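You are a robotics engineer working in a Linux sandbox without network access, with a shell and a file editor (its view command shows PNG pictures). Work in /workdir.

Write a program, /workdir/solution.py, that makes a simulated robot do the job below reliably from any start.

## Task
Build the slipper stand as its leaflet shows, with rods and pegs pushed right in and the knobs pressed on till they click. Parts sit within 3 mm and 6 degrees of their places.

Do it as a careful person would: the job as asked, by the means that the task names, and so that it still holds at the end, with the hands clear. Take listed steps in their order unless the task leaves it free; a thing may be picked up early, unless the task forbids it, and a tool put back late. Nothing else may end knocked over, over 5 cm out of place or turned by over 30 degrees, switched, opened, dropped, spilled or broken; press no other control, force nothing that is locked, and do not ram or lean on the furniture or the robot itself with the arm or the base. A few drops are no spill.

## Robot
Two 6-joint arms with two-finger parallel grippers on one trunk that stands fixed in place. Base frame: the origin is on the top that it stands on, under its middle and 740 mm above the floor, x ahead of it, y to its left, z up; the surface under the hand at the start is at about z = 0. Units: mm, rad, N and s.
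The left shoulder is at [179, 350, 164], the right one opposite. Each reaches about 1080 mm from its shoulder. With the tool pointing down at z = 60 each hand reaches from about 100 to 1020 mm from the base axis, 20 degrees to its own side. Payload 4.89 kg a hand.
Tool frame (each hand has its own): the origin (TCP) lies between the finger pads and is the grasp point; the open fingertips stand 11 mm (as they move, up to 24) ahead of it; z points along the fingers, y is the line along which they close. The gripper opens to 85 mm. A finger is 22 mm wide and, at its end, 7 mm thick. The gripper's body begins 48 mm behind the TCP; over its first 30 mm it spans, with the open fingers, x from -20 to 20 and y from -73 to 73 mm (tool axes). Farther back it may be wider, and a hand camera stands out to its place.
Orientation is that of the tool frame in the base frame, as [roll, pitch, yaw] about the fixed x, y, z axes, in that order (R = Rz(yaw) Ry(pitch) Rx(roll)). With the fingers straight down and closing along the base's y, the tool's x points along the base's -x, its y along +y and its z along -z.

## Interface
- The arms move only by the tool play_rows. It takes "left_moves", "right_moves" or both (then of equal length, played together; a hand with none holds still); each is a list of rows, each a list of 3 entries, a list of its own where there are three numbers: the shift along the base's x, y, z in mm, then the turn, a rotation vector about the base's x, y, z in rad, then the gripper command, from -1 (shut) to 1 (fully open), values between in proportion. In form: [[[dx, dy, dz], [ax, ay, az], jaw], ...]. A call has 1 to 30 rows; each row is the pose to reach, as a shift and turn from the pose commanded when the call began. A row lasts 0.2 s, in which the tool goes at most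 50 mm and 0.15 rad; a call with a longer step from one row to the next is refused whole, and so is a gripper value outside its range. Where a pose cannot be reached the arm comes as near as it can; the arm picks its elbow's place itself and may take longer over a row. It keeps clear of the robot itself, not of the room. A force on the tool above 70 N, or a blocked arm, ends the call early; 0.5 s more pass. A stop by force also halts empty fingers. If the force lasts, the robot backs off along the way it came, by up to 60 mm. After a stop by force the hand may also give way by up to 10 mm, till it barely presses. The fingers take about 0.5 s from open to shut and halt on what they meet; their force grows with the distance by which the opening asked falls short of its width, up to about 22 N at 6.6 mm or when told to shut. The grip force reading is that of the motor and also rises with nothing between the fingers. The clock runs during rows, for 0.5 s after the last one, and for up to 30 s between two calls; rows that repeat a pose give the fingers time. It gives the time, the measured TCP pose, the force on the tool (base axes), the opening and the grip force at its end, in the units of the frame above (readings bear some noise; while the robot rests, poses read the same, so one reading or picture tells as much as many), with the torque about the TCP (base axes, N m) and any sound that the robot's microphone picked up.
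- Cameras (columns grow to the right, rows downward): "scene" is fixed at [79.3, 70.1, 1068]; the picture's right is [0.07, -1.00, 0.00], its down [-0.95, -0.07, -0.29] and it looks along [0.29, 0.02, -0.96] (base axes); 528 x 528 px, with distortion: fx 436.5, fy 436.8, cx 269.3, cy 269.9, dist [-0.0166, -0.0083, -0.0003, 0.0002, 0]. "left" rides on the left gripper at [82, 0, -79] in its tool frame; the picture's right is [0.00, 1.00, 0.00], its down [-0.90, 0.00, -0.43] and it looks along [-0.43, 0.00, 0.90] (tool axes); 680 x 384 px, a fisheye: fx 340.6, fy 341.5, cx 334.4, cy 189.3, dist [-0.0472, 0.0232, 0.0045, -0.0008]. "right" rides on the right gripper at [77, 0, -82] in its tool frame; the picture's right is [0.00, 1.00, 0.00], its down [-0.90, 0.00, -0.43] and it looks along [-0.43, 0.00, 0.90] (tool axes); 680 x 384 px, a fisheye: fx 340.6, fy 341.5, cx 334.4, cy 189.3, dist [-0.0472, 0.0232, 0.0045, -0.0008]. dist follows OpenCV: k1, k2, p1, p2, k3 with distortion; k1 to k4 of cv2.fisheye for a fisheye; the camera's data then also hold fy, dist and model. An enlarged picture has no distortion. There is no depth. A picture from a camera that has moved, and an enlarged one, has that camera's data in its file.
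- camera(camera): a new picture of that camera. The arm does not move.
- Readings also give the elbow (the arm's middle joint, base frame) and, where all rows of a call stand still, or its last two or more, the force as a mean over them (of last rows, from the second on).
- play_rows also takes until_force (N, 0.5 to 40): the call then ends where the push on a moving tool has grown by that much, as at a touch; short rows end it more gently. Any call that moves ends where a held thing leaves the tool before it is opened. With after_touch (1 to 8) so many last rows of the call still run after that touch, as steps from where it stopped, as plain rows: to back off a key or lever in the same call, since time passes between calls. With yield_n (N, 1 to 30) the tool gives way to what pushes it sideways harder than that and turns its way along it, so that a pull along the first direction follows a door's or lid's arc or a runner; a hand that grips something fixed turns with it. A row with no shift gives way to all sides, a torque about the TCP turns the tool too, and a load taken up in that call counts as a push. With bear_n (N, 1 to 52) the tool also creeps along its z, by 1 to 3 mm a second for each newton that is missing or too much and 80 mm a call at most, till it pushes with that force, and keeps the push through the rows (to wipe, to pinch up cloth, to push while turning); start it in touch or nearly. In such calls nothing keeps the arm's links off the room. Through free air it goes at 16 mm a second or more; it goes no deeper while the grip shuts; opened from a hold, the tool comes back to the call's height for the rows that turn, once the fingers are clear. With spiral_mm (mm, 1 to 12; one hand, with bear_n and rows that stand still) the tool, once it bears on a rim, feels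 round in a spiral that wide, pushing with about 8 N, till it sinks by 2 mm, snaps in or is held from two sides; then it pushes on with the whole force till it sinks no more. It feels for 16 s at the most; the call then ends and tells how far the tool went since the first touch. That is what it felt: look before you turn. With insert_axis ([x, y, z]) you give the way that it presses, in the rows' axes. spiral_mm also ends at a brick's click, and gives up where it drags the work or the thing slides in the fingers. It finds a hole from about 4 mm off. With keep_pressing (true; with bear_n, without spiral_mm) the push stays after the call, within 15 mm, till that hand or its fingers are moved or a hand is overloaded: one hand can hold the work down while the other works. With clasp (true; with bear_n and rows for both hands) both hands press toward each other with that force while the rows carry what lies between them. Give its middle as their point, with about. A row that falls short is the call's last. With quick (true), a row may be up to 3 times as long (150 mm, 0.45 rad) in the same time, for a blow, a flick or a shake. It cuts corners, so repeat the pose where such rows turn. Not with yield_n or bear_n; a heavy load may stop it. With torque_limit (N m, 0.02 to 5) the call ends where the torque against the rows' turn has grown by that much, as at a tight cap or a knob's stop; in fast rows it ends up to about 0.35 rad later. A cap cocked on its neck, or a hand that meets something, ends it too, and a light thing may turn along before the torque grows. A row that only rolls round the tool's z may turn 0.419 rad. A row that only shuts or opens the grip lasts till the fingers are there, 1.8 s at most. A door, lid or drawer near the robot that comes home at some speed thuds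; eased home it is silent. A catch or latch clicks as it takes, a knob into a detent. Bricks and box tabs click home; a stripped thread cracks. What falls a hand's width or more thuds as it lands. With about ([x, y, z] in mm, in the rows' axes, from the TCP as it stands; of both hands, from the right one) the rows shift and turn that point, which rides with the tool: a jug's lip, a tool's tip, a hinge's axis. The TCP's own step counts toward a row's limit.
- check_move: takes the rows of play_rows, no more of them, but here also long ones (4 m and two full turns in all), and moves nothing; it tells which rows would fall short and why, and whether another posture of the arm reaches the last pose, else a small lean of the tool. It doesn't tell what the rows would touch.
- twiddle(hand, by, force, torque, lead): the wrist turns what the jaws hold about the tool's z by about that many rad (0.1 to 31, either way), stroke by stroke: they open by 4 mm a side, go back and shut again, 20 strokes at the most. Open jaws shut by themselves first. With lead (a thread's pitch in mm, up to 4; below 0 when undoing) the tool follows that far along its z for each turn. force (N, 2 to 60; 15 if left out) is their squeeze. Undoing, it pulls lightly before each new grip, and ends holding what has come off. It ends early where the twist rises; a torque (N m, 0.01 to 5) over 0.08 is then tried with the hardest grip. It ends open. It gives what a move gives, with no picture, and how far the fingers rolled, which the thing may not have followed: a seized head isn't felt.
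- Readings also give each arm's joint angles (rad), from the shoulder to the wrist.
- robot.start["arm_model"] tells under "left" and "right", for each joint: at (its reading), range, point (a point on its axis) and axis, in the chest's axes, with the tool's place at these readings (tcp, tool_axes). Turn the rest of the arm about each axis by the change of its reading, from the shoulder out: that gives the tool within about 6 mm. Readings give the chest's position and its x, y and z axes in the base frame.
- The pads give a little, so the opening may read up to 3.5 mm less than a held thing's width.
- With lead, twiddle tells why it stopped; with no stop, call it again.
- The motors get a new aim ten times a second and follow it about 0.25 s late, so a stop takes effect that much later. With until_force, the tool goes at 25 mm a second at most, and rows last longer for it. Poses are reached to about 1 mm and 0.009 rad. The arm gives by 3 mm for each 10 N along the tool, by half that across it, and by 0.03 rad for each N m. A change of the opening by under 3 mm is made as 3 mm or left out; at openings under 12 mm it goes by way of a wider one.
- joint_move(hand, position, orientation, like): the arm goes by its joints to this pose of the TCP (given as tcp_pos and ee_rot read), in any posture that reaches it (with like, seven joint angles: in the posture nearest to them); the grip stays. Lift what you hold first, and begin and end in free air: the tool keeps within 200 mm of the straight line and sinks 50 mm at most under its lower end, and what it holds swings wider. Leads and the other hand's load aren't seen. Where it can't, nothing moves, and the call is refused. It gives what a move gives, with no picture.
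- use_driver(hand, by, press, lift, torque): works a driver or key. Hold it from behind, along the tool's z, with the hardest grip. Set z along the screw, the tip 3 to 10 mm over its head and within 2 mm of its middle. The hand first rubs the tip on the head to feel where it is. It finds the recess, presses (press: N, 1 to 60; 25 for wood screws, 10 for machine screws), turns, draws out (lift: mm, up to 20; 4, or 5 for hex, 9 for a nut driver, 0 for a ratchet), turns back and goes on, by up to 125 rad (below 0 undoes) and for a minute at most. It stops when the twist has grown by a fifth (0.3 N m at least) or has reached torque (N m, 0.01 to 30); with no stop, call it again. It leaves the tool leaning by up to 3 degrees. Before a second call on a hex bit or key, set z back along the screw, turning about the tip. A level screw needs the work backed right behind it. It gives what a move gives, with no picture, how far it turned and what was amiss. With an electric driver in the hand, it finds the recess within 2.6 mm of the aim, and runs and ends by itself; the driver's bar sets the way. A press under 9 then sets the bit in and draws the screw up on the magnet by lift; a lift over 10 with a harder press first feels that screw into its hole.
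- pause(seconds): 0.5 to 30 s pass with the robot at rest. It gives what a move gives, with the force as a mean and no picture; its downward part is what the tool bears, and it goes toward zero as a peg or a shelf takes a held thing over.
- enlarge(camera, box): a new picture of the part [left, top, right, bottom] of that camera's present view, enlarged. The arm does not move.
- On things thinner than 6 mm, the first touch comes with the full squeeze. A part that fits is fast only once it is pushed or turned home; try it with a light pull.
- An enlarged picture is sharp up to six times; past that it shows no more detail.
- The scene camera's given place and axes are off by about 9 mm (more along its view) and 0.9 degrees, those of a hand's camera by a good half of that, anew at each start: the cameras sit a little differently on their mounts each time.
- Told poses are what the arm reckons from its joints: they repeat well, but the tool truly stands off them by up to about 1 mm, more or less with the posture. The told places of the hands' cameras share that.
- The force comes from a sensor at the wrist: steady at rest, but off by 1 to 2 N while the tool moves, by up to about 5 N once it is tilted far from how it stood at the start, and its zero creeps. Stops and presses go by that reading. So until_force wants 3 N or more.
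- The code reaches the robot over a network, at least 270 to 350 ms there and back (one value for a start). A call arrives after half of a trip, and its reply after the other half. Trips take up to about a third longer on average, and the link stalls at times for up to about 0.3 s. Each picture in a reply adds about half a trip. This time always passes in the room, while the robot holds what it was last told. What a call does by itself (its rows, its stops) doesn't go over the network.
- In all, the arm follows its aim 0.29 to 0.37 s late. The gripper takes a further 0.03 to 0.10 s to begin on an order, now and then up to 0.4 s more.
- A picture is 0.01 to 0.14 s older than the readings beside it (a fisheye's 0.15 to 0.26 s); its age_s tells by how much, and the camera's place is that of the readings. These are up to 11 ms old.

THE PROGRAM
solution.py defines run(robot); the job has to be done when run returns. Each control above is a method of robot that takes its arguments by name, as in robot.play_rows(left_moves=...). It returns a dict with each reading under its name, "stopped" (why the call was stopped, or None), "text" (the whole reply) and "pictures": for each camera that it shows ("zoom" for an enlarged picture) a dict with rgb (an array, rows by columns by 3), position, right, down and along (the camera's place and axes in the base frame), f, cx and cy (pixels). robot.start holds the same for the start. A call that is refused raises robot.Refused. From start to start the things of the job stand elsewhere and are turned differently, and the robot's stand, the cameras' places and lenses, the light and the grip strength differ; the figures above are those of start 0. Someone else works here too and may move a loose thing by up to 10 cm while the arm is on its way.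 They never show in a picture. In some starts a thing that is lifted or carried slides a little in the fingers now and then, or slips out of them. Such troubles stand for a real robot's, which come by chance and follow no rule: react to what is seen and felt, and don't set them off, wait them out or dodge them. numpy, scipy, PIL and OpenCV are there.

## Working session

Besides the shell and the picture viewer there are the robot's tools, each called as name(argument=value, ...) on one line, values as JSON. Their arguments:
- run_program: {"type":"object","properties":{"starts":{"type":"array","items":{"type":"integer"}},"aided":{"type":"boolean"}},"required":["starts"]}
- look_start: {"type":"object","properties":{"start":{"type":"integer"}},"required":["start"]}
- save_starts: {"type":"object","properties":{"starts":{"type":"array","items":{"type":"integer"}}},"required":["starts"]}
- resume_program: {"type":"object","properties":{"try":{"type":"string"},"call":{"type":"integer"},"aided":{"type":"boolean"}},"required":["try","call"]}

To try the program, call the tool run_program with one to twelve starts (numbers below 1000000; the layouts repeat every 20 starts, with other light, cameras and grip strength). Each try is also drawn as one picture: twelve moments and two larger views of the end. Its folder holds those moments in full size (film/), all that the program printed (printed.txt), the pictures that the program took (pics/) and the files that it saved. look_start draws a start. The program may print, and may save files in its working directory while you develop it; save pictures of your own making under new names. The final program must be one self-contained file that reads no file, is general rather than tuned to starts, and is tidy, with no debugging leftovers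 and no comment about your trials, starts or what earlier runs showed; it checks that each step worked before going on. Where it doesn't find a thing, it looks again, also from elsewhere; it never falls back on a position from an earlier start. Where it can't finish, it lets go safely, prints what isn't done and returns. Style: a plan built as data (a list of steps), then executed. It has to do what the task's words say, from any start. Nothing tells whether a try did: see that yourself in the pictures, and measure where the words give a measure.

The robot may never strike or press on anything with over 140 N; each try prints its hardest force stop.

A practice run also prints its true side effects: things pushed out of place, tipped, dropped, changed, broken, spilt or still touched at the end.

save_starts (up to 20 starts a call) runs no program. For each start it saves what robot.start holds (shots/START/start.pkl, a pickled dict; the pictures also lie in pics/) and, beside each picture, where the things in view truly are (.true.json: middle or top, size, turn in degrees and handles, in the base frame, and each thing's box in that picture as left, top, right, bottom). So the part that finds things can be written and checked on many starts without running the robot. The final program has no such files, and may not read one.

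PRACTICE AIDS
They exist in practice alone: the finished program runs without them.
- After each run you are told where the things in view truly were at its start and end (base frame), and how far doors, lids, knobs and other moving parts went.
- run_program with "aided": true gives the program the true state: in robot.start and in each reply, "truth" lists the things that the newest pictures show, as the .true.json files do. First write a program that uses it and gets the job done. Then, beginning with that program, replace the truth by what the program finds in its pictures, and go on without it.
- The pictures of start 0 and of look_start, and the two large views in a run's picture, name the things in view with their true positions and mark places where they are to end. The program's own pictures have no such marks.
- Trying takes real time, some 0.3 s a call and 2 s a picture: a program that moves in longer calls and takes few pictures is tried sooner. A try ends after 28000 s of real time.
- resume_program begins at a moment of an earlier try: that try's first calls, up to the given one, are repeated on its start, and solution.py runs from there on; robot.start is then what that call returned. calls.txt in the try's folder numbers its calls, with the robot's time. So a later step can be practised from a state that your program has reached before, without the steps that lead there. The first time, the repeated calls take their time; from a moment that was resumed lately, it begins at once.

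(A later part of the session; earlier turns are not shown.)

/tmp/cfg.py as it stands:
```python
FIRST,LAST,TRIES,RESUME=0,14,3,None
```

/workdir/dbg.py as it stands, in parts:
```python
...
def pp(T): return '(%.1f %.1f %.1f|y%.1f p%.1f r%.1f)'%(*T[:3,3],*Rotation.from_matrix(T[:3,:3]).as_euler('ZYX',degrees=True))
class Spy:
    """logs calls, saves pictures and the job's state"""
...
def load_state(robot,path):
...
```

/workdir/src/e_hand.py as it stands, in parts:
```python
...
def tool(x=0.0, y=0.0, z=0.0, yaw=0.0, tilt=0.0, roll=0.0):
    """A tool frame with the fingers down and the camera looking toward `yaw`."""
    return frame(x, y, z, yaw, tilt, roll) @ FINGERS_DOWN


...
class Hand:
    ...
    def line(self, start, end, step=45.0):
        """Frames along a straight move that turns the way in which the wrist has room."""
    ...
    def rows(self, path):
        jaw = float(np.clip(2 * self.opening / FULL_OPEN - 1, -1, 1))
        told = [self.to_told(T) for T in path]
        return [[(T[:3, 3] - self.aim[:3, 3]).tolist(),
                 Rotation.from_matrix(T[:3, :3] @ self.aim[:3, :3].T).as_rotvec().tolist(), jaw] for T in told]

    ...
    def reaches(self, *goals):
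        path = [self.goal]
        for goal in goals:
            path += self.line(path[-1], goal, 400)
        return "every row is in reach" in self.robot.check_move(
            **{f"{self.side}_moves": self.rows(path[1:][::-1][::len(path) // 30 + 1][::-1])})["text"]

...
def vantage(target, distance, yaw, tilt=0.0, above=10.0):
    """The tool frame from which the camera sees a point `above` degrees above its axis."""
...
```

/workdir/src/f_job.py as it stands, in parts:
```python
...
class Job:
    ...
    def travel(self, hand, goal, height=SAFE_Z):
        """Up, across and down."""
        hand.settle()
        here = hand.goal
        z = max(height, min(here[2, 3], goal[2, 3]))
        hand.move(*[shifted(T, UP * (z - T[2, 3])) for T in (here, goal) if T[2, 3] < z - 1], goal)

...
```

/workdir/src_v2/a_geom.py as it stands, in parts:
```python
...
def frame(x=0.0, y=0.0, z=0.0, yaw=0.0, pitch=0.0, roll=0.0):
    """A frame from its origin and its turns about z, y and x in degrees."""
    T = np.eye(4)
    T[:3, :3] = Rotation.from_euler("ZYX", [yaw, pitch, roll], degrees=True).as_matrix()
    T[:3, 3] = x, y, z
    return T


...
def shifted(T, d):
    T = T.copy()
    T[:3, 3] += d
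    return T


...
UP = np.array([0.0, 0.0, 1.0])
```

```bash
cd /workdir && sed -n 262,470p src/f_job.py
```

```text
            log("slid", pp(self.stand), "for", pp(T), "held", pp(held))
        hand.move(self.stand @ grip)
        hand.set_opening(23)
        hand.move(shifted(hand.goal, 60 * UP))
        hand.opening = FULL_OPEN
        hand.move(vantage(apply(self.stand, (0, 0, BASE_TOP)), 300, heading(self.stand) + 90))
        self.sight_stand(hand, 8)

    # ------------------------------------------------------------ fetching a part

    def grip_for(self, hand, kind, pose, hold):
        """The most upright grip on the part that the arm reaches."""
        for grip in hold.frames(LEANS if kind.round else (0,)):
            if hand.reaches(pose @ grip @ frame(z=-150), pose @ grip):
                log("grip", pp(grip), round(norm((pose @ grip)[:2, 3] - hand.axis)))
                return grip
        raise Trouble(f"the {kind.name} is out of reach")

    def locate(self, hand, kind, rough, eye):
        """The true pose of a part that was spotted from `eye`, at whatever height it lies; or None."""
        views, middle = [], rough[:3, 3] + UP * (kind.level - kind.rest)
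        tilt = np.clip((420 - middle[0]) / 9, 5, 24)
        for yaw, more in ((0, -8), (-25 * hand.sign, 9)):
            self.travel(hand, vantage(middle, 320, yaw, tilt + more, 13), 200)
            views.append(self.snap(hand, box_of(kind.shape, rough, 25)))
        guesses = [(rough, (4, 4, 1.5, 0.3, 0.3, 4))]
        if kind.lying is not None:
            ray = (middle - eye) / (middle - eye)[2]
            for top, roll in itertools.product((TRAY_FLOOR, 0, 13, BASE_TOP), (0,) if kind.round else (0, 18, -18)):
                guess = shifted(rough, ray * (top + kind.lying - rough[2, 3])) @ frame(roll=roll)
                guesses.append((guess, (4, 4, 3, 0.3 if kind.round else 4, 3, 4)))
        best, best_share = None, 0.42
        for guess, spread in guesses:
            pose, share = fit(kind.shape, guess, views, spread)
            if share > best_share + 0.08:
                best, best_share = pose, share
            if best_share > 0.65:
                break
        return best

    def places(self, hand):
        """Where to look for a part: in its tray, where something was lost, and all over this side of the table."""
        tray = self.trays[hand.side][:2, 3]
        return [tray, tray] + self.losses[::-1] + [apply(self.bay, (-hand.sign * x, y, 0))[:2] for x, y in (
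            (100, -120), (380, 200), (380, -180), (600, 0), (-200, -100))]

    def find(self, hand, kind, places):
        """The pose of a loose part of this kind, or None."""
        for centre in places:
            view = self.overview(hand, *centre)
            found = spot(kind, view, centre, 200, self.cast[hand.side])
            log("found", kind.name, [(round(s, 2), pp(T)) for s, T in found if s > 0.3])
            found = [(s < found[0][0] - 0.15, hand.sign * T[1, 3], T) for s, T in found if s > 0.45 and not self.on_leaflet(T)]
            for _, _, rough in sorted(found, key=lambda f: f[:2]):
                rough = rough @ frame(yaw=180 * (kind.period == 180 and rough[1, 0] > 0))
                pose = self.locate(hand, kind, rough, view.eye)
                if pose is not None:
                    return pose
        return None

    def on_leaflet(self, pose):
        x, y, _ = apply(inv(self.bay), pose[:3, 3])
        return abs(x) < 260 and y > 135

    def take(self, hand, kind, pose, hold):
        """Grip a part and lift it. It is looked at again on the way, since it may have been moved."""
        pose = level(pose)
        grip = self.grip_for(hand, kind, pose, hold)
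        hand.opening = hold.opening
        hand.move(pose @ grip @ frame(z=-150), pose @ grip @ frame(z=-45))
        seen, share = fit(kind.shape, pose, [hand.snap(box_of(kind.shape, pose, 15))], (2, 2, 0.3, 0.3, 0.5, 1.5))
        if share < 0.45:
            raise Trouble(f"the {kind.name} is not where it was")
        pose = level(seen)
        hand.move(pose @ grip @ frame(z=-30))
        if hand.feel(30 * (pose @ grip)[:3, 2], 5, 5):
            log("touched early", untwist(inv(pose @ grip) @ hand.pose))
            if norm((hand.pose - pose @ grip)[:3, 3]) > 8:
                raise Trouble(f"the fingers do not get round the {kind.name}")
            hand.move(hand.goal @ frame(z=-1.5))
        if fit(kind.shape, seen, [hand.snap(box_of(kind.shape, seen))], (1, 1, 0.3, 0.3, 0.5, 0.5))[1] < 0.35:
            raise Trouble(f"the {kind.name} is not where it was")
        hand.set_opening(0)
        log("width", hand.width, "force", hand.force)
        hand.taken_at, hand.hold, hand.load = hand.goal, hold, inv(grip)
        hand.load[[0, 2], 3] = (inv(hand.pose) @ pose)[[0, 2], 3]
        hand.move(shifted(hand.goal, 40 * UP), step=10)
        hand.rest()
        log("width", hand.width, "force", hand.force, hand.torque, "load", pp(hand.load))
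        if abs(hand.width - hold.width) > 3:
            raise Trouble(f"the {kind.name} is not in the hand")

    def put_down(self, hand, goal, height=230.0):
        """Set the held part down where the tool's frame `goal` has it resting, and let go."""
        self.travel(hand, shifted(goal, 35 * UP), height)
        hand.feel(-40 * UP, 4, 4)
        pose, hand.load = hand.pose @ hand.load, None
        hand.set_opening(hand.width + 15)
        hand.move(hand.goal @ frame(z=-40))
        return pose

    def bore_shows(self, hand, pose):
        """Whether the knob's end at -x is the open one."""
        hand.move(vantage(pose[:3, 3], 190, heading(pose), -15, -5))
        view = hand.snap(box_of(KNOB, pose))
        face, _ = fit(KNOB, pose, [view], (1.5, 1.5, 0.3, 0.3, 0.3, 1.5))
        middle, round_it = (np.median(view.sample(view.tones, view.project(apply(face, Shape().ring(-12.5, 0, 0, r).points[None]))))
                            for r in (2.5, 6.7))
        log("bore", middle, round_it)
        return middle < 0.85 * round_it

    def fetch(self, hand, kind):
        """A knob is first moved from its cradle to the tray's floor, where the fingers get well round it."""
        pose = self.find(hand, kind, self.places(hand))
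        if pose is None:
            raise Trouble(f"no {kind.name} is to be seen")
        if kind.shape is KNOB:
            self.take(hand, kind, pose, KNOB_BY_ENDS)
            place = self.trays[hand.side] @ frame(60, 25, TRAY_FLOOR + kind.lying)
            goal = place @ KNOB_BY_ENDS.frames((0,))[int(abs(tool_yaw(hand.goal)) > 90)]
            pose = self.put_down(hand, goal, 80 if norm((pose - self.trays[hand.side])[:2, 3]) < 170 else 230)
            pose = frame(*pose[:2, 3], place[2, 3], heading(place))
            pose = self.locate(hand, kind, pose, pose[:3, 3] + 300 * UP)
            if pose is None:
                raise Trouble("the knob is not where it was put")
            pose = level(pose) @ frame(yaw=180 * self.bore_shows(hand, level(pose)))
        self.take(hand, kind, pose, HOLDS[kind.name])

    def sight_load(self, hand, kind, also=np.zeros((0, 3))):
        """Look at the part in the hand and bring its place there up to date."""
        view = self.snap(hand, np.vstack([box_of(kind.shape, hand.pose @ hand.load), also]))
        along = 0.4 if kind.shape is KNOB else 3
        pose, share = follow(kind.shape, hand.pose @ hand.load, [view], (along, 0.5, 3, 0.3, 3, 0.5))
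        if share < 0.5:
            pose, share = max((fit(kind.shape, hand.pose @ frame(pitch=turn) @ hand.load, [view], (5, 0.5, 5, 0.3, 3, 0.5))
                               for turn in range(-18, 19, 6)), key=lambda found: found[1])
        if share < 0.4 or abs(hand.width - HOLDS[kind.name].width) > 3:
            raise Trouble(f"the {kind.name} is not in the hand as it was")
        hand.load = inv(hand.pose) @ pose
        log("load", pp(hand.load), round(share, 2))
        view.blockers.append((kind.shape, pose))
        return view

    # ------------------------------------------------------------ lining a part up

    def gap(self, hand, step):
        """How far the held part's tip still has to go."""
        return (apply(step.seat, step.tip) - apply(inv(self.site) @ hand.pose @ hand.load, step.tip)) @ step.way

    def before(self, hand, step, distance):
        """The tool's frame that has the held part lined up this far before its seat."""
        seat = self.site @ shifted(step.seat, -distance * np.array(step.way))
        if KINDS[step.kind].round:
            down = inv(hand.load)[:3, 2]
            seat = seat @ frame(roll=-np.degrees(np.arctan2(down[1], -down[2])))
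        return seat @ inv(hand.load)

    def witness(self, hand, step, gate):
        """The other hand's camera measures the rod against the hole that it enters next, from two sides."""
        other, views = self.other(hand), []
        hole = apply(step.seat, step.tip) - gate * np.array(step.way)
        board = self.stand @ frame(np.copysign(BOARD_X, hole[0]), 0, BASE_TOP)
        for lean in (27, -27):
            goal = self.stand @ frame(*hole, roll=lean + 0.1 * hole[1]) @ vantage((10, 0, 0), 200, 180, 10, 3)
            self.travel(other, goal, 240 if norm(goal[:2, 3] - other.goal[:2, 3]) < 130 else 300)
            view = self.snap(other, apply(self.stand, square(hole + (35, 0, 0), 75)))
            view.blockers = view.blockers[:1] + [(ROD, hand.pose @ hand.load)]
            seen, share = follow(BOARD, board, [view], (2, 2, 1, 1, 1.5, 0.5))
            if share < 0.5:
                raise Trouble("the side board is not where it was")
            there = apply(self.stand, hole)
            log("board off", apply(inv(self.stand) @ seen @ inv(board), there) - hole, round(share, 2))
            view.pose = shifted(view.pose, there - apply(seen @ inv(board), there))
            view.blockers[1:] = [(BOARD, self.stand @ frame(x, 0, BASE_TOP)) for x in (-BOARD_X, BOARD_X)]
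            views.append(view)
        pose, share = fit(ROD, hand.pose @ hand.load, views, (1.5, 1.5, 2.5, 0.03, 1.2, 0.5))
        if share < 0.5:
            raise Trouble("the rod is not to be seen")
        log("witness", apply(inv(self.stand) @ pose, step.tip), "own", apply(inv(self.stand) @ hand.pose @ hand.load, step.tip), round(share, 2))
        hand.load = inv(hand.pose) @ pose

    def look(self, hand, step, gate):
        """Measure the held part and, where it shows, what the part goes into."""
        kind = KINDS[step.kind]
        if kind.round:
            self.sight_load(hand, kind)
            if step.kind == "rod":
                self.witness(hand, step, gate)
        elif step.kind == "sign":
            rail = self.site @ frame(z=RAIL_Z)
            rail, share = follow(RAIL, rail, [self.sight_load(hand, kind, box_of(RAIL, rail))], (2, 1, 0.3, 0.1, 0.1, 0.5))
            if share < 0.5:
                raise Trouble("the cross rail is not where it was")
            self.site = frame(*rail[:2, 3], 0, heading(rail))
        elif step.kind == "cross rail":
            self.sight_load(hand, kind)
        else:
            self.sight_stand(hand, 2, self.sight_load(hand, kind, box_of(BASE, self.stand)))

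    def line_up(self, hand, step, gate, raised):
        """Bring the part's tip, truly aligned, to just before an opening."""
        tip, way = np.array(step.tip), self.stand[:3, :3] @ step.way
        self.look(hand, step, gate)
        for _ in range(3):
            hand.turn_to(self.before(hand, step, gate + 9), apply(hand.load, tip), way)
            self.look(hand, step, gate)
            if norm(untwist(inv(self.before(hand, step, gate)) @ hand.pose)[3:]) < 0.03:
                break
        for distance in (5.5, 2):
```

```bash
cd /workdir && cat src/a_geom.py src/b_shape.py src/c_fit.py; cat mk.sh x2.py dbg.py ed.py g.sh s.sh
```

```text
import itertools
from dataclasses import dataclass
from typing import Callable

import cv2
import numpy as np
from scipy.optimize import least_squares
from scipy.spatial.transform import Rotation

# ---------------------------------------------------------------- frames (mm, 4x4 matrices)


def frame(x=0.0, y=0.0, z=0.0, yaw=0.0, pitch=0.0, roll=0.0):
    """A frame from its origin and its turns about z, y and x in degrees."""
    T = np.eye(4)
    T[:3, :3] = Rotation.from_euler("ZYX", [yaw, pitch, roll], degrees=True).as_matrix()
    T[:3, 3] = x, y, z
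    return T


def twist(d):
    """A frame from a shift and a rotation vector."""
    T = np.eye(4)
    T[:3, :3] = Rotation.from_rotvec(d[3:6]).as_matrix()
    T[:3, 3] = d[:3]
    return T


def untwist(T):
    return np.r_[T[:3, 3], Rotation.from_matrix(T[:3, :3]).as_rotvec()]


def shifted(T, d):
    T = T.copy()
    T[:3, 3] += d
    return T


def apply(T, points):
    return np.asarray(points, float) @ T[:3, :3].T + T[:3, 3]


def heading(T):
    return np.degrees(np.arctan2(T[1, 0], T[0, 0]))


def wrap(angle, period=360.0):
    return (angle + period / 2) % period - period / 2


def unit(v):
    return v / (np.linalg.norm(v, axis=-1, keepdims=True) + 1e-12)


inv = np.linalg.inv
norm = np.linalg.norm
UP = np.array([0.0, 0.0, 1.0])

# ---------------------------------------------------------------- shapes


class Shape:
    """The edges by which a thing is recognised, and convex solids that hide what lies behind."""

    def __init__(self, step=8.0):
        self.step = step
        self.points, self.tangents = np.zeros((0, 3)), np.zeros((0, 3))
        self.tubes, self.solids, self.corners = [], [], np.zeros((0, 3))

    def _add(self, points, tangents):
        self.points = np.vstack([self.points, points])
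        self.tangents = np.vstack([self.tangents, np.broadcast_to(tangents, points.shape)])

    def line(self, a, b):
        a, b = np.array(a, float), np.array(b, float)
        n = max(2, round(norm(b - a) / self.step))
        self._add(a + np.outer((np.arange(n) + 1) / (n + 1), b - a), unit(b - a))
        return self

    def loop(self, corners):
        for a, b in zip(corners, corners[1:] + corners[:1]):
            self.line(a, b)
        return self

    def rim(self, x, half_x, half_y, z):
        """A level rectangle."""
        return self.loop([(x + i * half_x, j * half_y, z) for i, j in ((-1, -1), (1, -1), (1, 1), (-1, 1))])

    def ring(self, x, y, z, radius):
        """A circle about an axis along x."""
        a = np.linspace(0, 2 * np.pi, max(12, round(2.5 * np.pi * radius / self.step)), endpoint=False)
        self._add(np.c_[0 * a + x, y + radius * np.cos(a), z + radius * np.sin(a)],
                  np.c_[0 * a, -np.sin(a), np.cos(a)])
        return self

    def solid(self, low, high):
        self.solids.append((np.vstack([np.eye(3), -np.eye(3)]), np.r_[high, np.negative(low)] - 0.25))
        self.corners = np.vstack([self.corners, list(itertools.product(*zip(low, high)))])
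        return self

    def block(self, half_x, half_y, z0, z1, top=True, foot=True):
        for z in [z1] * top + [z0] * foot:
            self.rim(0, half_x, half_y, z)
        for i, j in itertools.product((-1, 1), repeat=2):
            self.line((i * half_x, j * half_y, z0), (i * half_x, j * half_y, z1))
        return self.solid((-half_x, -half_y, z0), (half_x, half_y, z1))

    def tube(self, x0, x1, radius):
        """A cylinder on the x axis."""
        self.tubes.append((x0, x1, radius))
        a = np.arange(12) * np.pi / 6
        normals = np.vstack([np.c_[0 * a, np.cos(a), np.sin(a)], [1, 0, 0], [-1, 0, 0]])
        self.solids.append((normals, np.r_[0 * a + 0.93 * radius, x1 - 0.2, -x0 - 0.2]))
        self.corners = np.vstack([self.corners, list(itertools.product((x0, x1), *[(-radius, radius)] * 2))])
        return self

    def outline(self, eye):
        """Points on the edges and their directions, for an eye given in the thing's frame."""
        points, tangents = [self.points], [self.tangents]
        for x0, x1, radius in self.tubes:
            n = max(4, round((x1 - x0) / self.step))
            x = x0 + (x1 - x0) * (np.arange(n) + 0.5) / n
            aside = np.arccos(min(1.0, radius / norm(eye[1:])))
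            for a in np.arctan2(eye[2], eye[1]) + np.array([-aside, aside]):
                points.append(np.c_[x, 0 * x + radius * np.cos(a), 0 * x + radius * np.sin(a)])
                tangents.append(np.tile([1.0, 0, 0], (n, 1)))
        return np.vstack(points), np.vstack(tangents)

    def hides(self, pose, points, eye):
        """Which of the points the thing at this pose hides from the eye."""
        local = inv(pose)
        start, end = apply(local, points), apply(local, eye)
        hidden = np.zeros(len(points), bool)
        for normals, offsets in self.solids:
            rate = (end - start) @ normals.T + 1e-9
            t = (offsets - start @ normals.T) / rate
            hidden |= np.where(rate < 0, t, 0).max(1).clip(0) < np.where(rate > 0, t, 1).min(1).clip(None, 1)
        return hidden


# ---------------------------------------------------------------- pictures and pose fitting


class View:
    """A picture with its camera's frame, and the things that stand in the way."""

    def __init__(self, picture):
        self.rgb = picture["rgb"]
        self.pose = np.eye(4)
        self.pose[:3, :3] = Rotation.from_matrix(
            np.column_stack([picture[k] for k in ("right", "down", "along")])).as_matrix()
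        self.pose[:3, 3] = picture["position"]
        self.f = np.array([picture["f"], picture.get("fy", picture["f"])])
        self.centre = np.array([picture["cx"], picture["cy"]])
        self.fisheye = picture["dist"] if picture.get("model") == "fisheye" else None
        self.blockers = []
        self.tones = cv2.GaussianBlur(self.rgb.astype(np.float32), (0, 0), 1.0) + 25

    @property
    def eye(self):
        return self.pose[:3, 3]

    def project(self, points):
        p = apply(inv(self.pose), points)
        if self.fisheye is None:
            return self.centre + self.f * p[..., :2] / p[..., 2:].clip(1e-3)
        angle = np.arctan2(norm(p[..., :2], axis=-1), p[..., 2]).clip(0, 1.4)
        angle = angle * (1 + sum(k * angle ** (2 * i + 2) for i, k in enumerate(self.fisheye)))
        return self.centre + self.f * unit(p[..., :2]) * angle[..., None]

    def shows(self, points, extra=()):
        uv = self.project(points)
        seen = ((uv > 4) & (uv < np.array(self.rgb.shape[1::-1]) - 5)).all(1)
        for shape, pose in self.blockers + list(extra):
            seen &= ~shape.hides(pose, points, self.eye)
        return seen

    def sample(self, image, uv):
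        uv = uv.astype(np.float32)
        return cv2.remap(image, uv[..., 0], uv[..., 1], cv2.INTER_LINEAR, borderMode=cv2.BORDER_REPLICATE)


def size_of(change):
    """The size of a change of colour, with hue counting for more than lightness."""
    grey = change.mean(-1, keepdims=True)
    return np.sqrt(grey[..., 0] ** 2 + 2 * ((change - grey) ** 2).sum(-1))


class Edges:
    """Contrast across a thing's expected edges in one view, and how a change of pose moves them."""
    PITCH = 0.1

    def __init__(self, view, shape, pose, reach):
        points, tangents = shape.outline(apply(inv(pose), view.eye))
        world, along = apply(pose, points), tangents @ pose[:3, :3].T
        rays = unit(world - view.eye)
        seen = view.shows(world, [(shape, pose)]) & (norm(np.cross(rays, along), axis=1) > 0.25)
        self.points, self.world, along, rays = points[seen], world[seen], along[seen], rays[seen]
        self.across = unit(np.cross(rays, along))
        self.by_pose = self.lever(pose)
        self.offsets = np.arange(-round(reach / self.PITCH), round(reach / self.PITCH) + 1) * self.PITCH
        self.contrast = self.slope = np.zeros((len(self.world), len(self.offsets)))
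        if not len(self.world):
            return
        uv = view.project(self.world)
        du, dv = view.project(self.world + self.across) - uv, view.project(self.world + along) - uv
        line = uv[:, None] + self.offsets[:, None] * du[:, None]
        pixel = unit(du)[:, None]
        spans = np.linspace(-0.2, 0.2, 5) * shape.step
        ahead, behind = (sum(view.sample(view.tones, line + s * dv[:, None] + side * pixel) for s in spans)
                         for side in (1, -1))
        self.contrast = size_of(np.log(ahead / behind))
        self.slope = size_of(ahead - behind)
        self.pixel = 1 / np.median(norm(du, axis=1))

    def lever(self, pose):
        """Movement across each edge per shift and turn in the axes of this frame."""
        normal = self.across @ pose[:3, :3]
        return np.c_[normal, np.cross(apply(inv(pose), self.world), normal)]

    def support(self, blur):
        """Evidence for an edge at each offset, from 0 to 1, spread out by `blur` mm."""
        floor = np.median(self.contrast, axis=1, keepdims=True)
        c = (self.contrast - floor).clip(0)
        size = 2 * round(blur / self.PITCH / 2) + 1
        c = cv2.dilate((c / (c + 0.05)).astype(np.float32), np.ones((1, size), np.uint8))
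        return cv2.blur(c, (size, 1))

    def nearest(self, width):
        """Offset and weight of the most likely edge near each expected one."""
        c, slope = self.contrast, self.slope
        peak = np.zeros(c.shape, bool)
        peak[:, 1:-1] = (slope[:, 1:-1] >= slope[:, :-2]) & (slope[:, 1:-1] > slope[:, 2:])
        k = (peak * c * np.exp(-0.5 * (self.offsets / width) ** 2)).argmax(1)
        rows = np.arange(len(c))
        strength = (c[rows, k] * peak[rows, k] - 0.015).clip(0)
        return self.offsets[k], strength / (strength + 0.03) / (1 + (self.offsets[k] / width * 2) ** 2) ** 2


def search(edges, spread, blur):
    """The change of pose, within about three times the spread, that most edges support."""
    support = np.vstack([e.support(blur) for e in edges])
    lever = np.vstack([e.by_pose for e in edges]) / Edges.PITCH
    rows, middle = np.arange(len(support)), support.shape[1] // 2
    random = np.random.default_rng(0)
    best = np.zeros((1, 6))
    for scale, count in ((1.3, 3000), (0.4, 1500), (0.15, 800), (0.06, 500)):
        tried = np.vstack([best, best[np.arange(count) % len(best)] + random.normal(size=(count, 6)) * spread * scale])
        k = (tried @ lever.T + middle + 0.5).astype(int).clip(0, 2 * middle)
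        score = support[rows, k].mean(1) - 0.002 * ((tried / spread) ** 2).sum(1)
        best = tried[np.argsort(-score)[:25]]
    return best[0]


def fit(shape, guess, views, spread, nearby=False):
    """Pose of a thing near a guess, and the share of its visible edges that the worst view shows there.

    The spread is the doubt in the guess: mm along and degrees about the thing's own axes."""
    spread = np.r_[spread[:3], np.radians(spread[3:])]
    reach = 2.5 * np.sqrt((spread[:3] ** 2).sum() + (norm(shape.corners, axis=1).max() * spread[3:].max()) ** 2)
    pose, share = guess, 0.0
    for stage in range(2 * nearby, 7):
        span = (reach, reach / 3, 1.0)[min(stage, 2)] + 2.0
        edges = [e for e in (Edges(v, shape, pose, span) for v in views) if len(e.world)]
        if sum(len(e.world) for e in edges) < 8:
            return guess, 0.0
        if stage < 2:
            pose = pose @ twist(search(edges, spread / (1, 3)[stage], span / 12))
            continue
        width = max(0.8 if stage < 4 else 0.5, 1.5 * edges[0].pixel)
        matches = [e.nearest(width) for e in edges]
        offset, weight = np.hstack(matches)
        lever = np.vstack([e.by_pose for e in edges])
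        prior = (0.4 / spread) ** 2
        pose = pose @ twist(np.linalg.solve(lever.T * weight @ lever + np.diag(prior),
                                            lever.T * weight @ offset - prior * untwist(inv(guess) @ pose)))
        share = min(float(np.mean(w > 0.1)) for _, w in matches)
    return pose, share


def follow(shape, pose, views, spread):
    """As fit, for a thing that has most likely stayed where it was."""
    stayed = fit(shape, pose, views, np.minimum(spread, 1.5), nearby=True)
    if stayed[1] > 0.85:
        return stayed
    moved = fit(shape, pose, views, spread)
    return moved if moved[1] > stayed[1] + 0.08 else stayed


#!/bin/bash
# mk.sh first last tries [resume-run-folder]
cd /workdir
R=None; [ -n "$4" ] && R="'/workdir/runs/$4/state_$(($1-1)).pkl'"
echo "FIRST,LAST,TRIES,RESUME=$1,$2,$3,$R" > /tmp/cfg.py
./build.sh src/[f-z]_*.py dbg.py /tmp/cfg.py ${X:-x2.py}
def run(robot):
    import traceback
    job=Job(Spy(robot)) if not RESUME else load_state(Spy(robot),RESUME)
    try:
        for i,step in enumerate(PLAN):
            if i<FIRST or i>LAST: continue
            if not job.perform(step): OUT.append('GAVE UP'); break
            save_state(job,str(i))
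    except Exception: print(traceback.format_exc()[-900:]); OUT.append('CRASH')
    print(' '*3000); print(OUT)
import pickle, os
np.set_printoptions(precision=2,suppress=True,linewidth=200)
def pp(T): return '(%.1f %.1f %.1f|y%.1f p%.1f r%.1f)'%(*T[:3,3],*Rotation.from_matrix(T[:3,:3]).as_euler('ZYX',degrees=True))
class Spy:
    """logs calls, saves pictures and the job's state"""
    def __init__(s,robot): s.r=robot; s.start=robot.start; s.n=0; s.Refused=robot.Refused; s.truth=None
    def __getattr__(s,k):
        f=getattr(s.r,k)
        def g(**kw):
            r=f(**kw); s.n+=1; s.truth=r.get('truth',s.truth)
            if k=='play_rows':
                h='left' if 'left_moves' in kw else 'right'
                o={a:b for a,b in kw.items() if not a.endswith('moves')}
                extra=[l for l in r['text'].split('\n') if not l.startswith(('left_','right_','chest','t:','head pan','right joints','left joints'))]
                print('   #%d %s n%d'%(s.n,h[0],len(kw[h+'_moves'])),o or '',r[h+'_tcp_pos'],'F',r[h+'_contact_force'],'M',r[h+'_ft_torque'],'w',r[h+'_gripper_width'],' / '.join(extra).replace('the force on the tool changed by as much as was asked; the commanded pose now lies on the row\'s line, as far along as the tool got','TOUCH')[:330])
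            return r
        return g
_fit=fit; _nfit=[0]
def fit(shape,guess,views,spread,*a,**k):
    r=_fit(shape,guess,views,spread,*a,**k); _nfit[0]+=1
    name=[n for n,v in globals().items() if v is shape and n.isupper()]; name=name[0] if name else 'X'
    d=untwist(inv(guess)@r[0])
    print('   fit%03d %s%s %s %.2f'%(_nfit[0],name,'~'*bool(k),pp(r[0]),r[1]))
    out=[]
    for v in views:
        out.append(dict(jpg=cv2.imencode('.jpg',v.rgb,[1,93])[1],pose=v.pose,f=v.f,centre=v.centre,blockers=[(b.solids,T) for b,T in v.blockers]))
    pickle.dump(dict(name=name,guess=guess,spread=spread,views=out,pose=r[0],share=r[1]),open('fit%03d.pkl'%_nfit[0],'wb'))
    return r
OUT=[]; _step=[0]
def log(*a):
    print(*a)
    if a[0]=='=== step': _step[0]=a[1]
    if str(a[0]).startswith('TROUBLE'): OUT.append('%d:%s'%(_step[0],str(a[1]).replace('the ','')[:60]))
def load_state(robot,path):
    d,hs=pickle.load(open(path,'rb'))
    job=Job.__new__(Job); job.__dict__.update(d); job.robot=robot; job.hands={}
    for s,v in hs.items():
        h=Hand.__new__(Hand); h.__dict__.update(v); h.robot=robot; job.hands[s]=h
        L=View.__new__(View); L.__dict__.update(v['lens']); h.lens=L
    job.left,job.right=job.hands['left'],job.hands['right']
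    robot.n=d.get('ncall',248)
    job.mounted=[PLAN[i] for i in d['mounted_i']]
    return job
def save_state(job,tag):
    d={k:v for k,v in job.__dict__.items() if k not in('robot','hands','left','right','mounted')}
    d['ncall']=job.robot.n
    d['mounted_i']=[PLAN.index(s) for s in job.mounted]
    hs={s:{k:(v if k!='lens' else {a:b for a,b in v.__dict__.items() if a!='tones'}) for k,v in h.__dict__.items() if k not in('robot','reply','hold')} for s,h in job.hands.items()}
    print('STATE',tag,'after call',job.robot.n)
    pickle.dump((d,hs),open('state_%s.pkl'%tag,'wb'))
def edit(path,*pairs):
    s=open(path).read()
    for old,new in zip(pairs[::2],pairs[1::2]):
        assert s.count(old)>=1,(path,old[:80])
        s=s.replace(old,new,1)
    open(path,'w').write(s)
def between(path,a,b,new):
    s=open(path).read(); i=s.index(a); j=s.index(b,i); open(path,'w').write(s[:i]+new+s[j:])
J='/workdir/src/f_job.py'; H='/workdir/src/e_hand.py'; P='/workdir/src/d_parts.py'; C='/workdir/src/c_fit.py'
#!/bin/bash
# g.sh run [extra pattern]
grep -E "TROUBLE|===|bear_n|TOUCH|heard|STATE|Error|^[a-z]${2:+|$2}" /workdir/runs/$1*/printed.txt | grep -vE '^(found|width|cal|label|pivot|slid)' | cut -c1-${W:-200}
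#!/bin/bash
# s.sh run step [from] [count] : compact log of a step
awk "/=== step $2 /{f=1} /STATE $2 /{f=0} f" /workdir/runs/$1/printed.txt | sed -E 's/M \[[^]]*\]//; s/\{.until_force.: ([0-9]+)\}/uf\1/; s/stopped in row ([0-9]+) \([a-z]+ hand\)/row\1/; s/  +/ /g' | grep -vE "${X:-^$}" | cut -c1-${W:-150} | tail -n +${3:-1} | head -${4:-40}
```

```bash
cd /workdir; ls runs | tail -30; nproc; free -g
```

```text
018_start0
019_start0
020_start0
021_start0
022_start0
023_start1
023_start14
023_start2
023_start3
024_start2
025_start14
026_start14
027_start10
027_start11
027_start12
027_start13
027_start15
027_start4
027_start5
027_start6
027_start7
027_start9
028_start1
028_start14
028_start5
028_start8
029_start1
029_start14
029_start5
029_start8
2
               total        used        free      shared  buff/cache   available
Mem:               3           0           3           0           0           3
Swap:              0           0           0
```

```bash
cd /workdir && sed -n 468,480p src/f_job.py; cat build.sh; cat v.py; for s in 1 5; do echo "== $s"; grep -E "^STATE" runs/029_start$s/printed.txt | tr '\n' ';'; done; echo; X='fit' ./s.sh 029_start1 10 1 70
```

```text
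            if norm(untwist(inv(self.before(hand, step, gate)) @ hand.pose)[3:]) < 0.03:
                break
        for distance in (5.5, 2):
            if hand.home_in(shifted(self.before(hand, step, gate + distance), raised * UP), apply(hand.load, tip)):
                break
        log("lined", pp(inv(self.site) @ hand.pose @ hand.load), apply(inv(self.site) @ hand.pose @ hand.load, tip))

    def swing(self, hand, step, gate):
        """Swing a rod about the hole that it is in, till its tip points at the other one."""
        way = self.stand[:3, :3] @ step.way
        for _ in range(3):
            self.witness(hand, step, gate)
            rod, gap = hand.pose @ hand.load, self.gap(hand, step)
#!/bin/bash
# usage: build.sh extra.py...  -> solution.py = src/[a-e]* + extras
cd /workdir; cat src/[a-e]_*.py "$@" > solution.py
exec(open('/workdir/dev.py').read())
def load_fit(run,n):
    d=pickle.load(open(sorted(glob.glob(f'/workdir/runs/{run}*/fit{int(n):03d}.pkl'))[0],'rb'))
    vs=[]
    for x in d['views']:
        v=View.__new__(View); v.rgb=cv2.imdecode(x['jpg'],1); v.pose=x['pose']; v.f=x['f']; v.centre=x['centre']; v.fisheye=None
        v.blockers=[]
        for sol,T in x['blockers']:
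            s=Shape(); s.solids=sol; v.blockers.append((s,T))
        v.tones=cv2.GaussianBlur(v.rgb.astype(np.float32),(0,0),1.0)+25; vs.append(v)
    d['views']=vs; return d
def bright(im,g=0.6): return (255*(im/255.)**g).astype(np.uint8)
if __name__=='__main__':
    ims=[]
    for a in sys.argv[3:]:
        raw=a.endswith('r'); a=a.rstrip('r'); n,_,k=a.partition('.')
        d=load_fit(sys.argv[1],n); v=d['views'][int(k or -1)]
        im=bright(np.ascontiguousarray(v.rgb[:,:,::-1]),0.7)
        if not raw: im=overlay(v,globals()[d['name']] if d['name'] in globals() else BASE,d['pose'],im)
        cv2.putText(im,a,(5,25),0,0.8,(0,255,0),2); ims.append(im)
    size=int(sys.argv[2]); sheet(ims,min(len(ims),1400//size),size=size)
== 1
STATE 0 after call 151;STATE 1 after call 180;STATE 2 after call 209;STATE 3 after call 263;STATE 4 after call 317;STATE 5 after call 365;STATE 6 after call 440;STATE 7 after call 505;STATE 8 after call 520;STATE 9 after call 548;STATE 10 after call 583;STATE 11 after call 615;== 5
STATE 0 after call 59;STATE 1 after call 87;STATE 2 after call 115;STATE 3 after call 143;STATE 4 after call 203;STATE 5 after call 253;STATE 6 after call 318;STATE 7 after call 399;STATE 8 after call 414;STATE 9 after call 442;STATE 10 after call 473;
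=== step 10 right peg
 #549 r n9 [470.6, -285.9, 423.0] F [-0.8, -0.1, 0.3] w 85.1 stops so far: 1, the hardest at 88 N
found peg [(0.75, '(496.5 -365.5 22.3|y-85.0 p0.0 r0.0)')]
 #551 r n5 [491.9, -365.7, 253.8] F [0.1, 0.3, 0.9] w 85.1 stops so far: 1, the hardest at 88 N
 #553 r n6 [554.1, -338.4, 244.6] F [-0.6, -0.4, 0.0] w 85.1 stops so far: 1, the hardest at 88 N
grip (6.5 0.0 14.8|y-0.0 p0.0 r180.0) 439
 #556 r n14 [495.6, -371.4, 82.9] F [-0.1, -0.2, 0.6] w 26.9 stops so far: 1, the hardest at 88 N
 #558 r n1 [495.6, -371.3, 67.5] F [-0.2, 0.0, 0.8] w 26.9 stops so far: 1, the hardest at 88 N
 #559 r n6 uf5 [496.0, -371.3, 38.1] F [-0.6, -0.2, 0.9] w 26.9 stops so far: 1, the hardest at 88 N
 #561 r n3 [496.0, -371.3, 38.1] F [-0.9, -0.2, 1.0] w 14.7 stops so far: 1, the hardest at 88 N
width 14.7 force [-0.9 -0.2 1. ]
 #562 r n4 [495.5, -371.2, 77.7] F [-0.3, -0.1, 0.0] w 14.7 stops so far: 1, the hardest at 88 N
width 14.7 force [-0.6 -0.2 0.1] [ 0.04 -0.1 -0.02] load (-6.8 0.0 15.1|y-0.0 p0.0 r180.0)
 #564 r n12 [403.9, -129.7, 168.3] F [-0.5, 0.1, 1.0] w 14.7 stops so far: 1, the hardest at 88 N
load (-7.6 -0.5 15.4|y-0.1 p0.1 r180.0) 0.96
 #567 r n2 [402.9, -110.0, 168.4] F [0.0, -0.4, 0.5] w 14.7 stops so far: 1, the hardest at 88 N
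load (-7.7 -0.6 15.5|y-0.1 p-0.0 r180.0) 0.94
 #569 r n1 uf5 [404.7, -105.4, 168.1] F [-0.5, -0.4, 0.8] w 14.7 stops so far: 1, the hardest at 88 N
 #570 r n1 uf5 [403.6, -103.6, 168.2] F [0.0, -0.1, 0.8] w 14.7 stops so far: 1, the hardest at 88 N
lined (119.6 0.1 152.7|y-0.0 p0.0 r-0.1) [ 89.64 0.09 152.68]
 #571 r n3 uf5 [403.3, -89.9, 168.6] F [-0.1, -0.8, 1.2] w 14.7 stops so far: 1, the hardest at 88 N
part (105.9 0.0 153.1|y-0.0 p0.0 r-0.1) 15.9
 #572 r n3 [403.3, -90.0, 168.6] F [-0.5, -0.3, 0.8] w 27.1 heard: thud / stops so far: 1, the hardest at 88 N
 #573 r n2 [403.0, -90.0, 228.2] F [0.1, 0.0, 0.3] w 27.1 stops so far: 1, the hardest at 88 N
 #574 r n3 [404.5, -135.3, 194.4] F [-0.5, 0.1, 1.1] w 0.0 stops so far: 1, the hardest at 88 N
 #575 r n5 uf5 [404.3, -135.3, 169.5] F [-0.2, 0.4, 1.1] w 0.0 stops so far: 1, the hardest at 88 N
 #576 r n10 uf4 [403.8, -107.4, 169.4] F [-0.2, -0.1, 0.8] w 0.0 stops so far: 1, the hardest at 88 N
prop (131.2 -0.3 169.4|y-0.1 p0.0 r179.9)
 #577 r n3 [404.4, -117.5, 239.8] F [-0.5, -0.2, 0.6] w 0.0 stops so far: 1, the hardest at 88 N
 #578 r n14 [358.1, 23.0, 302.5] F [0.0, 0.1, 0.8] w 85.1 stops so far: 1, the hardest at 88 N
is right peg (0.1 0.2 0.1|y0.0 p0.0 r0.0) 0.28
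 #580 r n5 [366.0, -1.9, 303.1] F [-0.2, 0.3, 0.9] w 85.1 stops so far: 1, the hardest at 88 N
is right peg (-0.1 0.3 0.1|y0.0 p-0.0 r-0.0) 0.35
 #582 r n7 [360.5, 37.5, 303.0] F [0.2, -0.5, 0.7] w 85.1 stops so far: 1, the hardest at 88 N
is right peg (2.1 1.2 0.3|y0.1 p0.2 r0.0) 0.51
```

```bash
cd /workdir && cat dev.py | head -40; python - <<'E'
import json,glob,numpy as np
t=json.load(open(glob.glob('shots/14/pics/*scene*.true.json')[0] if glob.glob('shots/14/pics/*scene*.true.json') else glob.glob('shots/14/*scene*.true.json')[0]))
print(json.dumps(t)[:2500])
E
```

```text
import pickle,glob,os,sys
for f in sorted(glob.glob('/workdir/src/[a-e]_*.py')): exec(compile(open(f).read(),f,'exec'))
np.set_printoptions(precision=2,suppress=True,linewidth=170)
def overlay(v,shape,pose,img=None,col=(0,255,255)):
    img=np.ascontiguousarray(v.rgb[:,:,::-1]).copy() if img is None else img
    e=Edges(v,shape,pose,2.5)
    if len(e.world):
        o,w=e.nearest(max(.5,1.5*e.pixel))
        for p,ww in zip(v.project(e.world),w):
            cv2.circle(img,tuple(int(round(c*16)) for c in p),24,col if ww>0.1 else (255,0,255),-1,cv2.LINE_AA,4)
    return img
def sheet(ims,cols=3,out='/tmp/m.png',size=None):
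    if size: ims=[cv2.resize(i,(size,int(size*i.shape[0]/i.shape[1])),interpolation=cv2.INTER_AREA) for i in ims]
    h=max(i.shape[0] for i in ims); w=max(i.shape[1] for i in ims)
    W=np.zeros((h*((len(ims)+cols-1)//cols),w*cols,3),np.uint8)
    for k,i in enumerate(ims): W[k//cols*h:k//cols*h+i.shape[0],k%cols*w:k%cols*w+i.shape[1]]=i
    cv2.imwrite(out,W)
def rect(v,T,xr,yr,s=4):
    X,Y=np.meshgrid(np.arange(xr[0]*s,xr[1]*s)/s,np.arange(yr[0]*s,yr[1]*s)/s)
    return v.sample(v.rgb,v.project(apply(T,np.dstack([X,Y,0*X]))))
def pp(T): return '(%.2f %.2f %.2f | y%.2f p%.2f r%.2f)'%(*T[:3,3],*Rotation.from_matrix(T[:3,:3]).as_euler('ZYX',degrees=True))
{"time_s": 0.0, "things": [{"name": "slipper stand base", "centre": [186.0, -14.0, 12.0], "size": [210.0, 150.0, 24.0], "yaw": -102.0, "tilt": 0, "foot_top_z": [0.0, 24.0], "box": [197, 288, 306, 381]}, {"name": "heel plate", "centre": [313.0, 254.0, 20.0], "size": [130.0, 120.0, 30.0], "yaw": -90.0, "tilt": 0, "foot_top_z": [5.0, 35.0], "box": [118, 243, 181, 296]}, {"name": "cross rail", "centre": [319.0, -295.0, 19.0], "size": [200.0, 44.0, 14.0], "yaw": 90.0, "tilt": 20, "foot_top_z": [5.0, 33.0], "box": [335, 278, 422, 306]}, {"name": "slipper sign", "centre": [361.0, -256.0, 22.0], "size": [90.0, 4.0, 32.0], "yaw": -90.0, "tilt": 0, "foot_top_z": [6.0, 38.0], "box": [343, 268, 382, 277]}, {"name": "side board", "centre": [307.0, 427.0, 86.0], "size": [12.0, 140.0, 160.0], "yaw": -90.0, "tilt": 0, "foot_top_z": [6.0, 166.0], "box": [49, 214, 87, 288]}, {"name": "brass rod", "centre": [180.0, -318.0, 22.0], "size": [19.0, 19.0, 206.0], "yaw": 0.0, "tilt": 90, "foot_top_z": [11.0, 33.0], "box": [340, 344, 432, 361]}, {"name": "locking peg", "centre": [188.0, 234.0, 22.0], "size": [15.0, 15.0, 60.0], "yaw": -179.0, "tilt":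 90, "foot_top_z": [14.0, 30.0], "box": [132, 313, 159, 322]}, {"name": "side board", "centre": [307.0, 366.0, 86.0], "size": [12.0, 140.0, 160.0], "yaw": -90.0, "tilt": 0, "foot_top_z": [6.0, 166.0], "box": [75, 216, 112, 292]}, {"name": "brass rod", "centre": [225.0, -318.0, 22.0], "size": [19.0, 19.0, 206.0], "yaw": 0.0, "tilt": 90, "foot_top_z": [11.0, 33.0], "box": [341, 324, 432, 341]}, {"name": "locking peg", "centre": [361.0, -396.0, 22.0], "size": [15.0, 15.0, 60.0], "yaw": -172.0, "tilt": 90, "foot_top_z": [15.0, 30.0], "box": [408, 277, 434, 285]}, {"name": "rod knob", "centre": [188.0, 397.0, 22.0], "size": [22.0, 22.0, 25.0], "yaw": 0.0, "tilt": 90, "foot_top_z": [10.0, 34.0], "box": [70, 304, 85, 315]}, {"name": "rod knob", "centre": [188.0, 327.0, 22.0], "size": [22.0, 22.0, 25.0], "yaw": 0.0, "tilt": 90, "foot_top_z": [10.0, 34.0], "box": [100, 308, 114, 318]}, {"name": "slipper stand leaflet", "centre": [495.0, 0.0, 133.0], "size": [420.0, 193.0, 265.0], "yaw": -90.0, "tilt": 0, "foot_top_z": [0.0, 265.0], "box": [166, 122, 369, 259]}, {"name": "rod tray", "centre": [273.0, -316.0, 10.0], "size": [295.0, 250.0, 21.0], "yaw": -90.0, "tilt": 0, "foot_top_z": [0.0, 21.0], "box": [318, 257, 448, 374]}]}
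```

```bash
cd /workdir && ls runs/029_start14 | grep -v '^fit' ; grep -E "found|grip|TROUBLE|STATE" runs/029_start14/printed.txt | cut -c1-200 | head -30
```

```text
calls.txt
film
film.png
pics
printed.txt
solution.py
state_0.pkl
state_1.pkl
state_2.pkl
state_3.pkl
STATE 0 after call 59
found heel plate [(0.77, '(313.5 252.5 5.0|y88.9 p0.0 r0.0)')]
grip (0.0 0.0 32.8|y-0.0 p0.0 r180.0) 303
STATE 1 after call 87
found side board [(0.83, '(309.0 366.5 22.0|y90.4 p0.0 r0.0)'), (0.8, '(310.5 425.0 22.0|y90.4 p0.0 r0.0)'), (0.6, '(177.0 339.5 22.0|y0.0 p0.0 r0.0)'), (0.47, '(376.5 302.0 22.0|y2.0 p0.0 r0.0)')]
grip (0.0 0.0 137.3|y-0.0 p0.0 r180.0) 255
STATE 2 after call 115
found side board [(0.78, '(309.0 425.0 22.0|y90.4 p0.0 r0.0)'), (0.58, '(177.0 339.5 22.0|y0.0 p0.0 r0.0)'), (0.46, '(298.5 167.0 22.0|y90.4 p0.0 r0.0)'), (0.44, '(381.0 311.0 22.0|y0.0 p0.0 r0.0)')]
grip (0.0 0.0 137.3|y-0.0 p0.0 r180.0) 248
STATE 3 after call 144
found rod [(0.73, '(181.0 -319.0 22.3|y-90.0 p0.0 r0.0)'), (0.69, '(226.0 -319.0 22.3|y-90.0 p0.0 r0.0)'), (0.35, '(155.5 -322.0 22.3|y-75.0 p0.0 r0.0)'), (0.33, '(86.5 -398.5 22.3|y-9.0 p0.0 r0.0)')]
TROUBLE the rod is out of reach
found rod [(0.74, '(181.0 -319.0 22.3|y-90.0 p0.0 r0.0)'), (0.69, '(226.0 -319.0 22.3|y-90.0 p0.0 r0.0)'), (0.35, '(155.5 -322.0 22.3|y-75.0 p0.0 r0.0)'), (0.32, '(88.0 -403.0 22.3|y-6.0 p0.0 r0.0)')]
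TROUBLE the rod is out of reach
found rod [(0.75, '(181.0 -319.0 22.3|y-90.0 p0.0 r0.0)'), (0.7, '(226.0 -319.0 22.3|y-90.0 p0.0 r0.0)'), (0.35, '(155.5 -322.0 22.3|y-75.0 p0.0 r0.0)'), (0.33, '(88.0 -398.5 22.3|y-9.0 p0.0 r0.0)')]
TROUBLE the rod is out of reach
found rod [(0.74, '(181.0 -319.0 22.3|y-90.0 p0.0 r0.0)'), (0.69, '(226.0 -319.0 22.3|y-90.0 p0.0 r0.0)'), (0.35, '(155.5 -322.0 22.3|y-75.0 p0.0 r0.0)'), (0.33, '(88.0 -398.5 22.3|y-9.0 p0.0 r0.0)')]
TROUBLE the rod is out of reach
```

```bash
cd /workdir && cat > x4.py <<'E'
def run(robot):
    job=load_state(Spy(robot),RESUME)
    h=job.right
    job.travel(h, vantage((181,-319,22),320,0,16,13),200)
    for X in (226,181):
        pose=frame(X,-319,22.3,-90)
        for x in (96,0,-50,-85):
            s=''
            for lean in (0,8,14,20,28,36,44,52,60):
                g=frame(roll=lean)@tool(x,0,10,180)
                r=[]
                for back in (150,60,0):
                    r.append(h.reaches(pose@g@frame(z=-back)))
                r.append(h.reaches(shifted(pose@g,40*UP)))
                s+=' %d:%s'%(lean,''.join('x.'[1-k] for k in r))
            print('R',X,x,s)
    g=frame(roll=44)@tool(96,0,10,180)
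    print('R',pp(pose@g),(pose@g)[:3,2])
    for lean in (28,44,-28):
      g=frame(roll=lean)@tool(96,0,10,180)
      print('R',robot.check_move(right_moves=h.rows(h.line(h.goal,pose@g,400)))['text'][:600])
    h=job.left
    job.travel(h, vantage((188,360,22),320,0,16,13),200)
    for Y in (327,397):
        pose=frame(188,Y,22.3,90)
        for yaw in (90,-90,0,180):
            s=''
            for lean in (0,-8,-14,-20,-28,-36,-44,-52,-60):
                g=frame(roll=lean)@tool(0,0,10,yaw)
                r=[]
                for back in (150,60,0):
                    r.append(h.reaches(pose@g@frame(z=-back)))
                r.append(h.reaches(shifted(pose@g,40*UP)))
                s+=' %d:%s'%(lean,''.join('x.'[1-k] for k in r))
            print('K',Y,yaw,s)
E
X=x4.py ./mk.sh 4 4 1 029_start14
```

```text
(no output)
```

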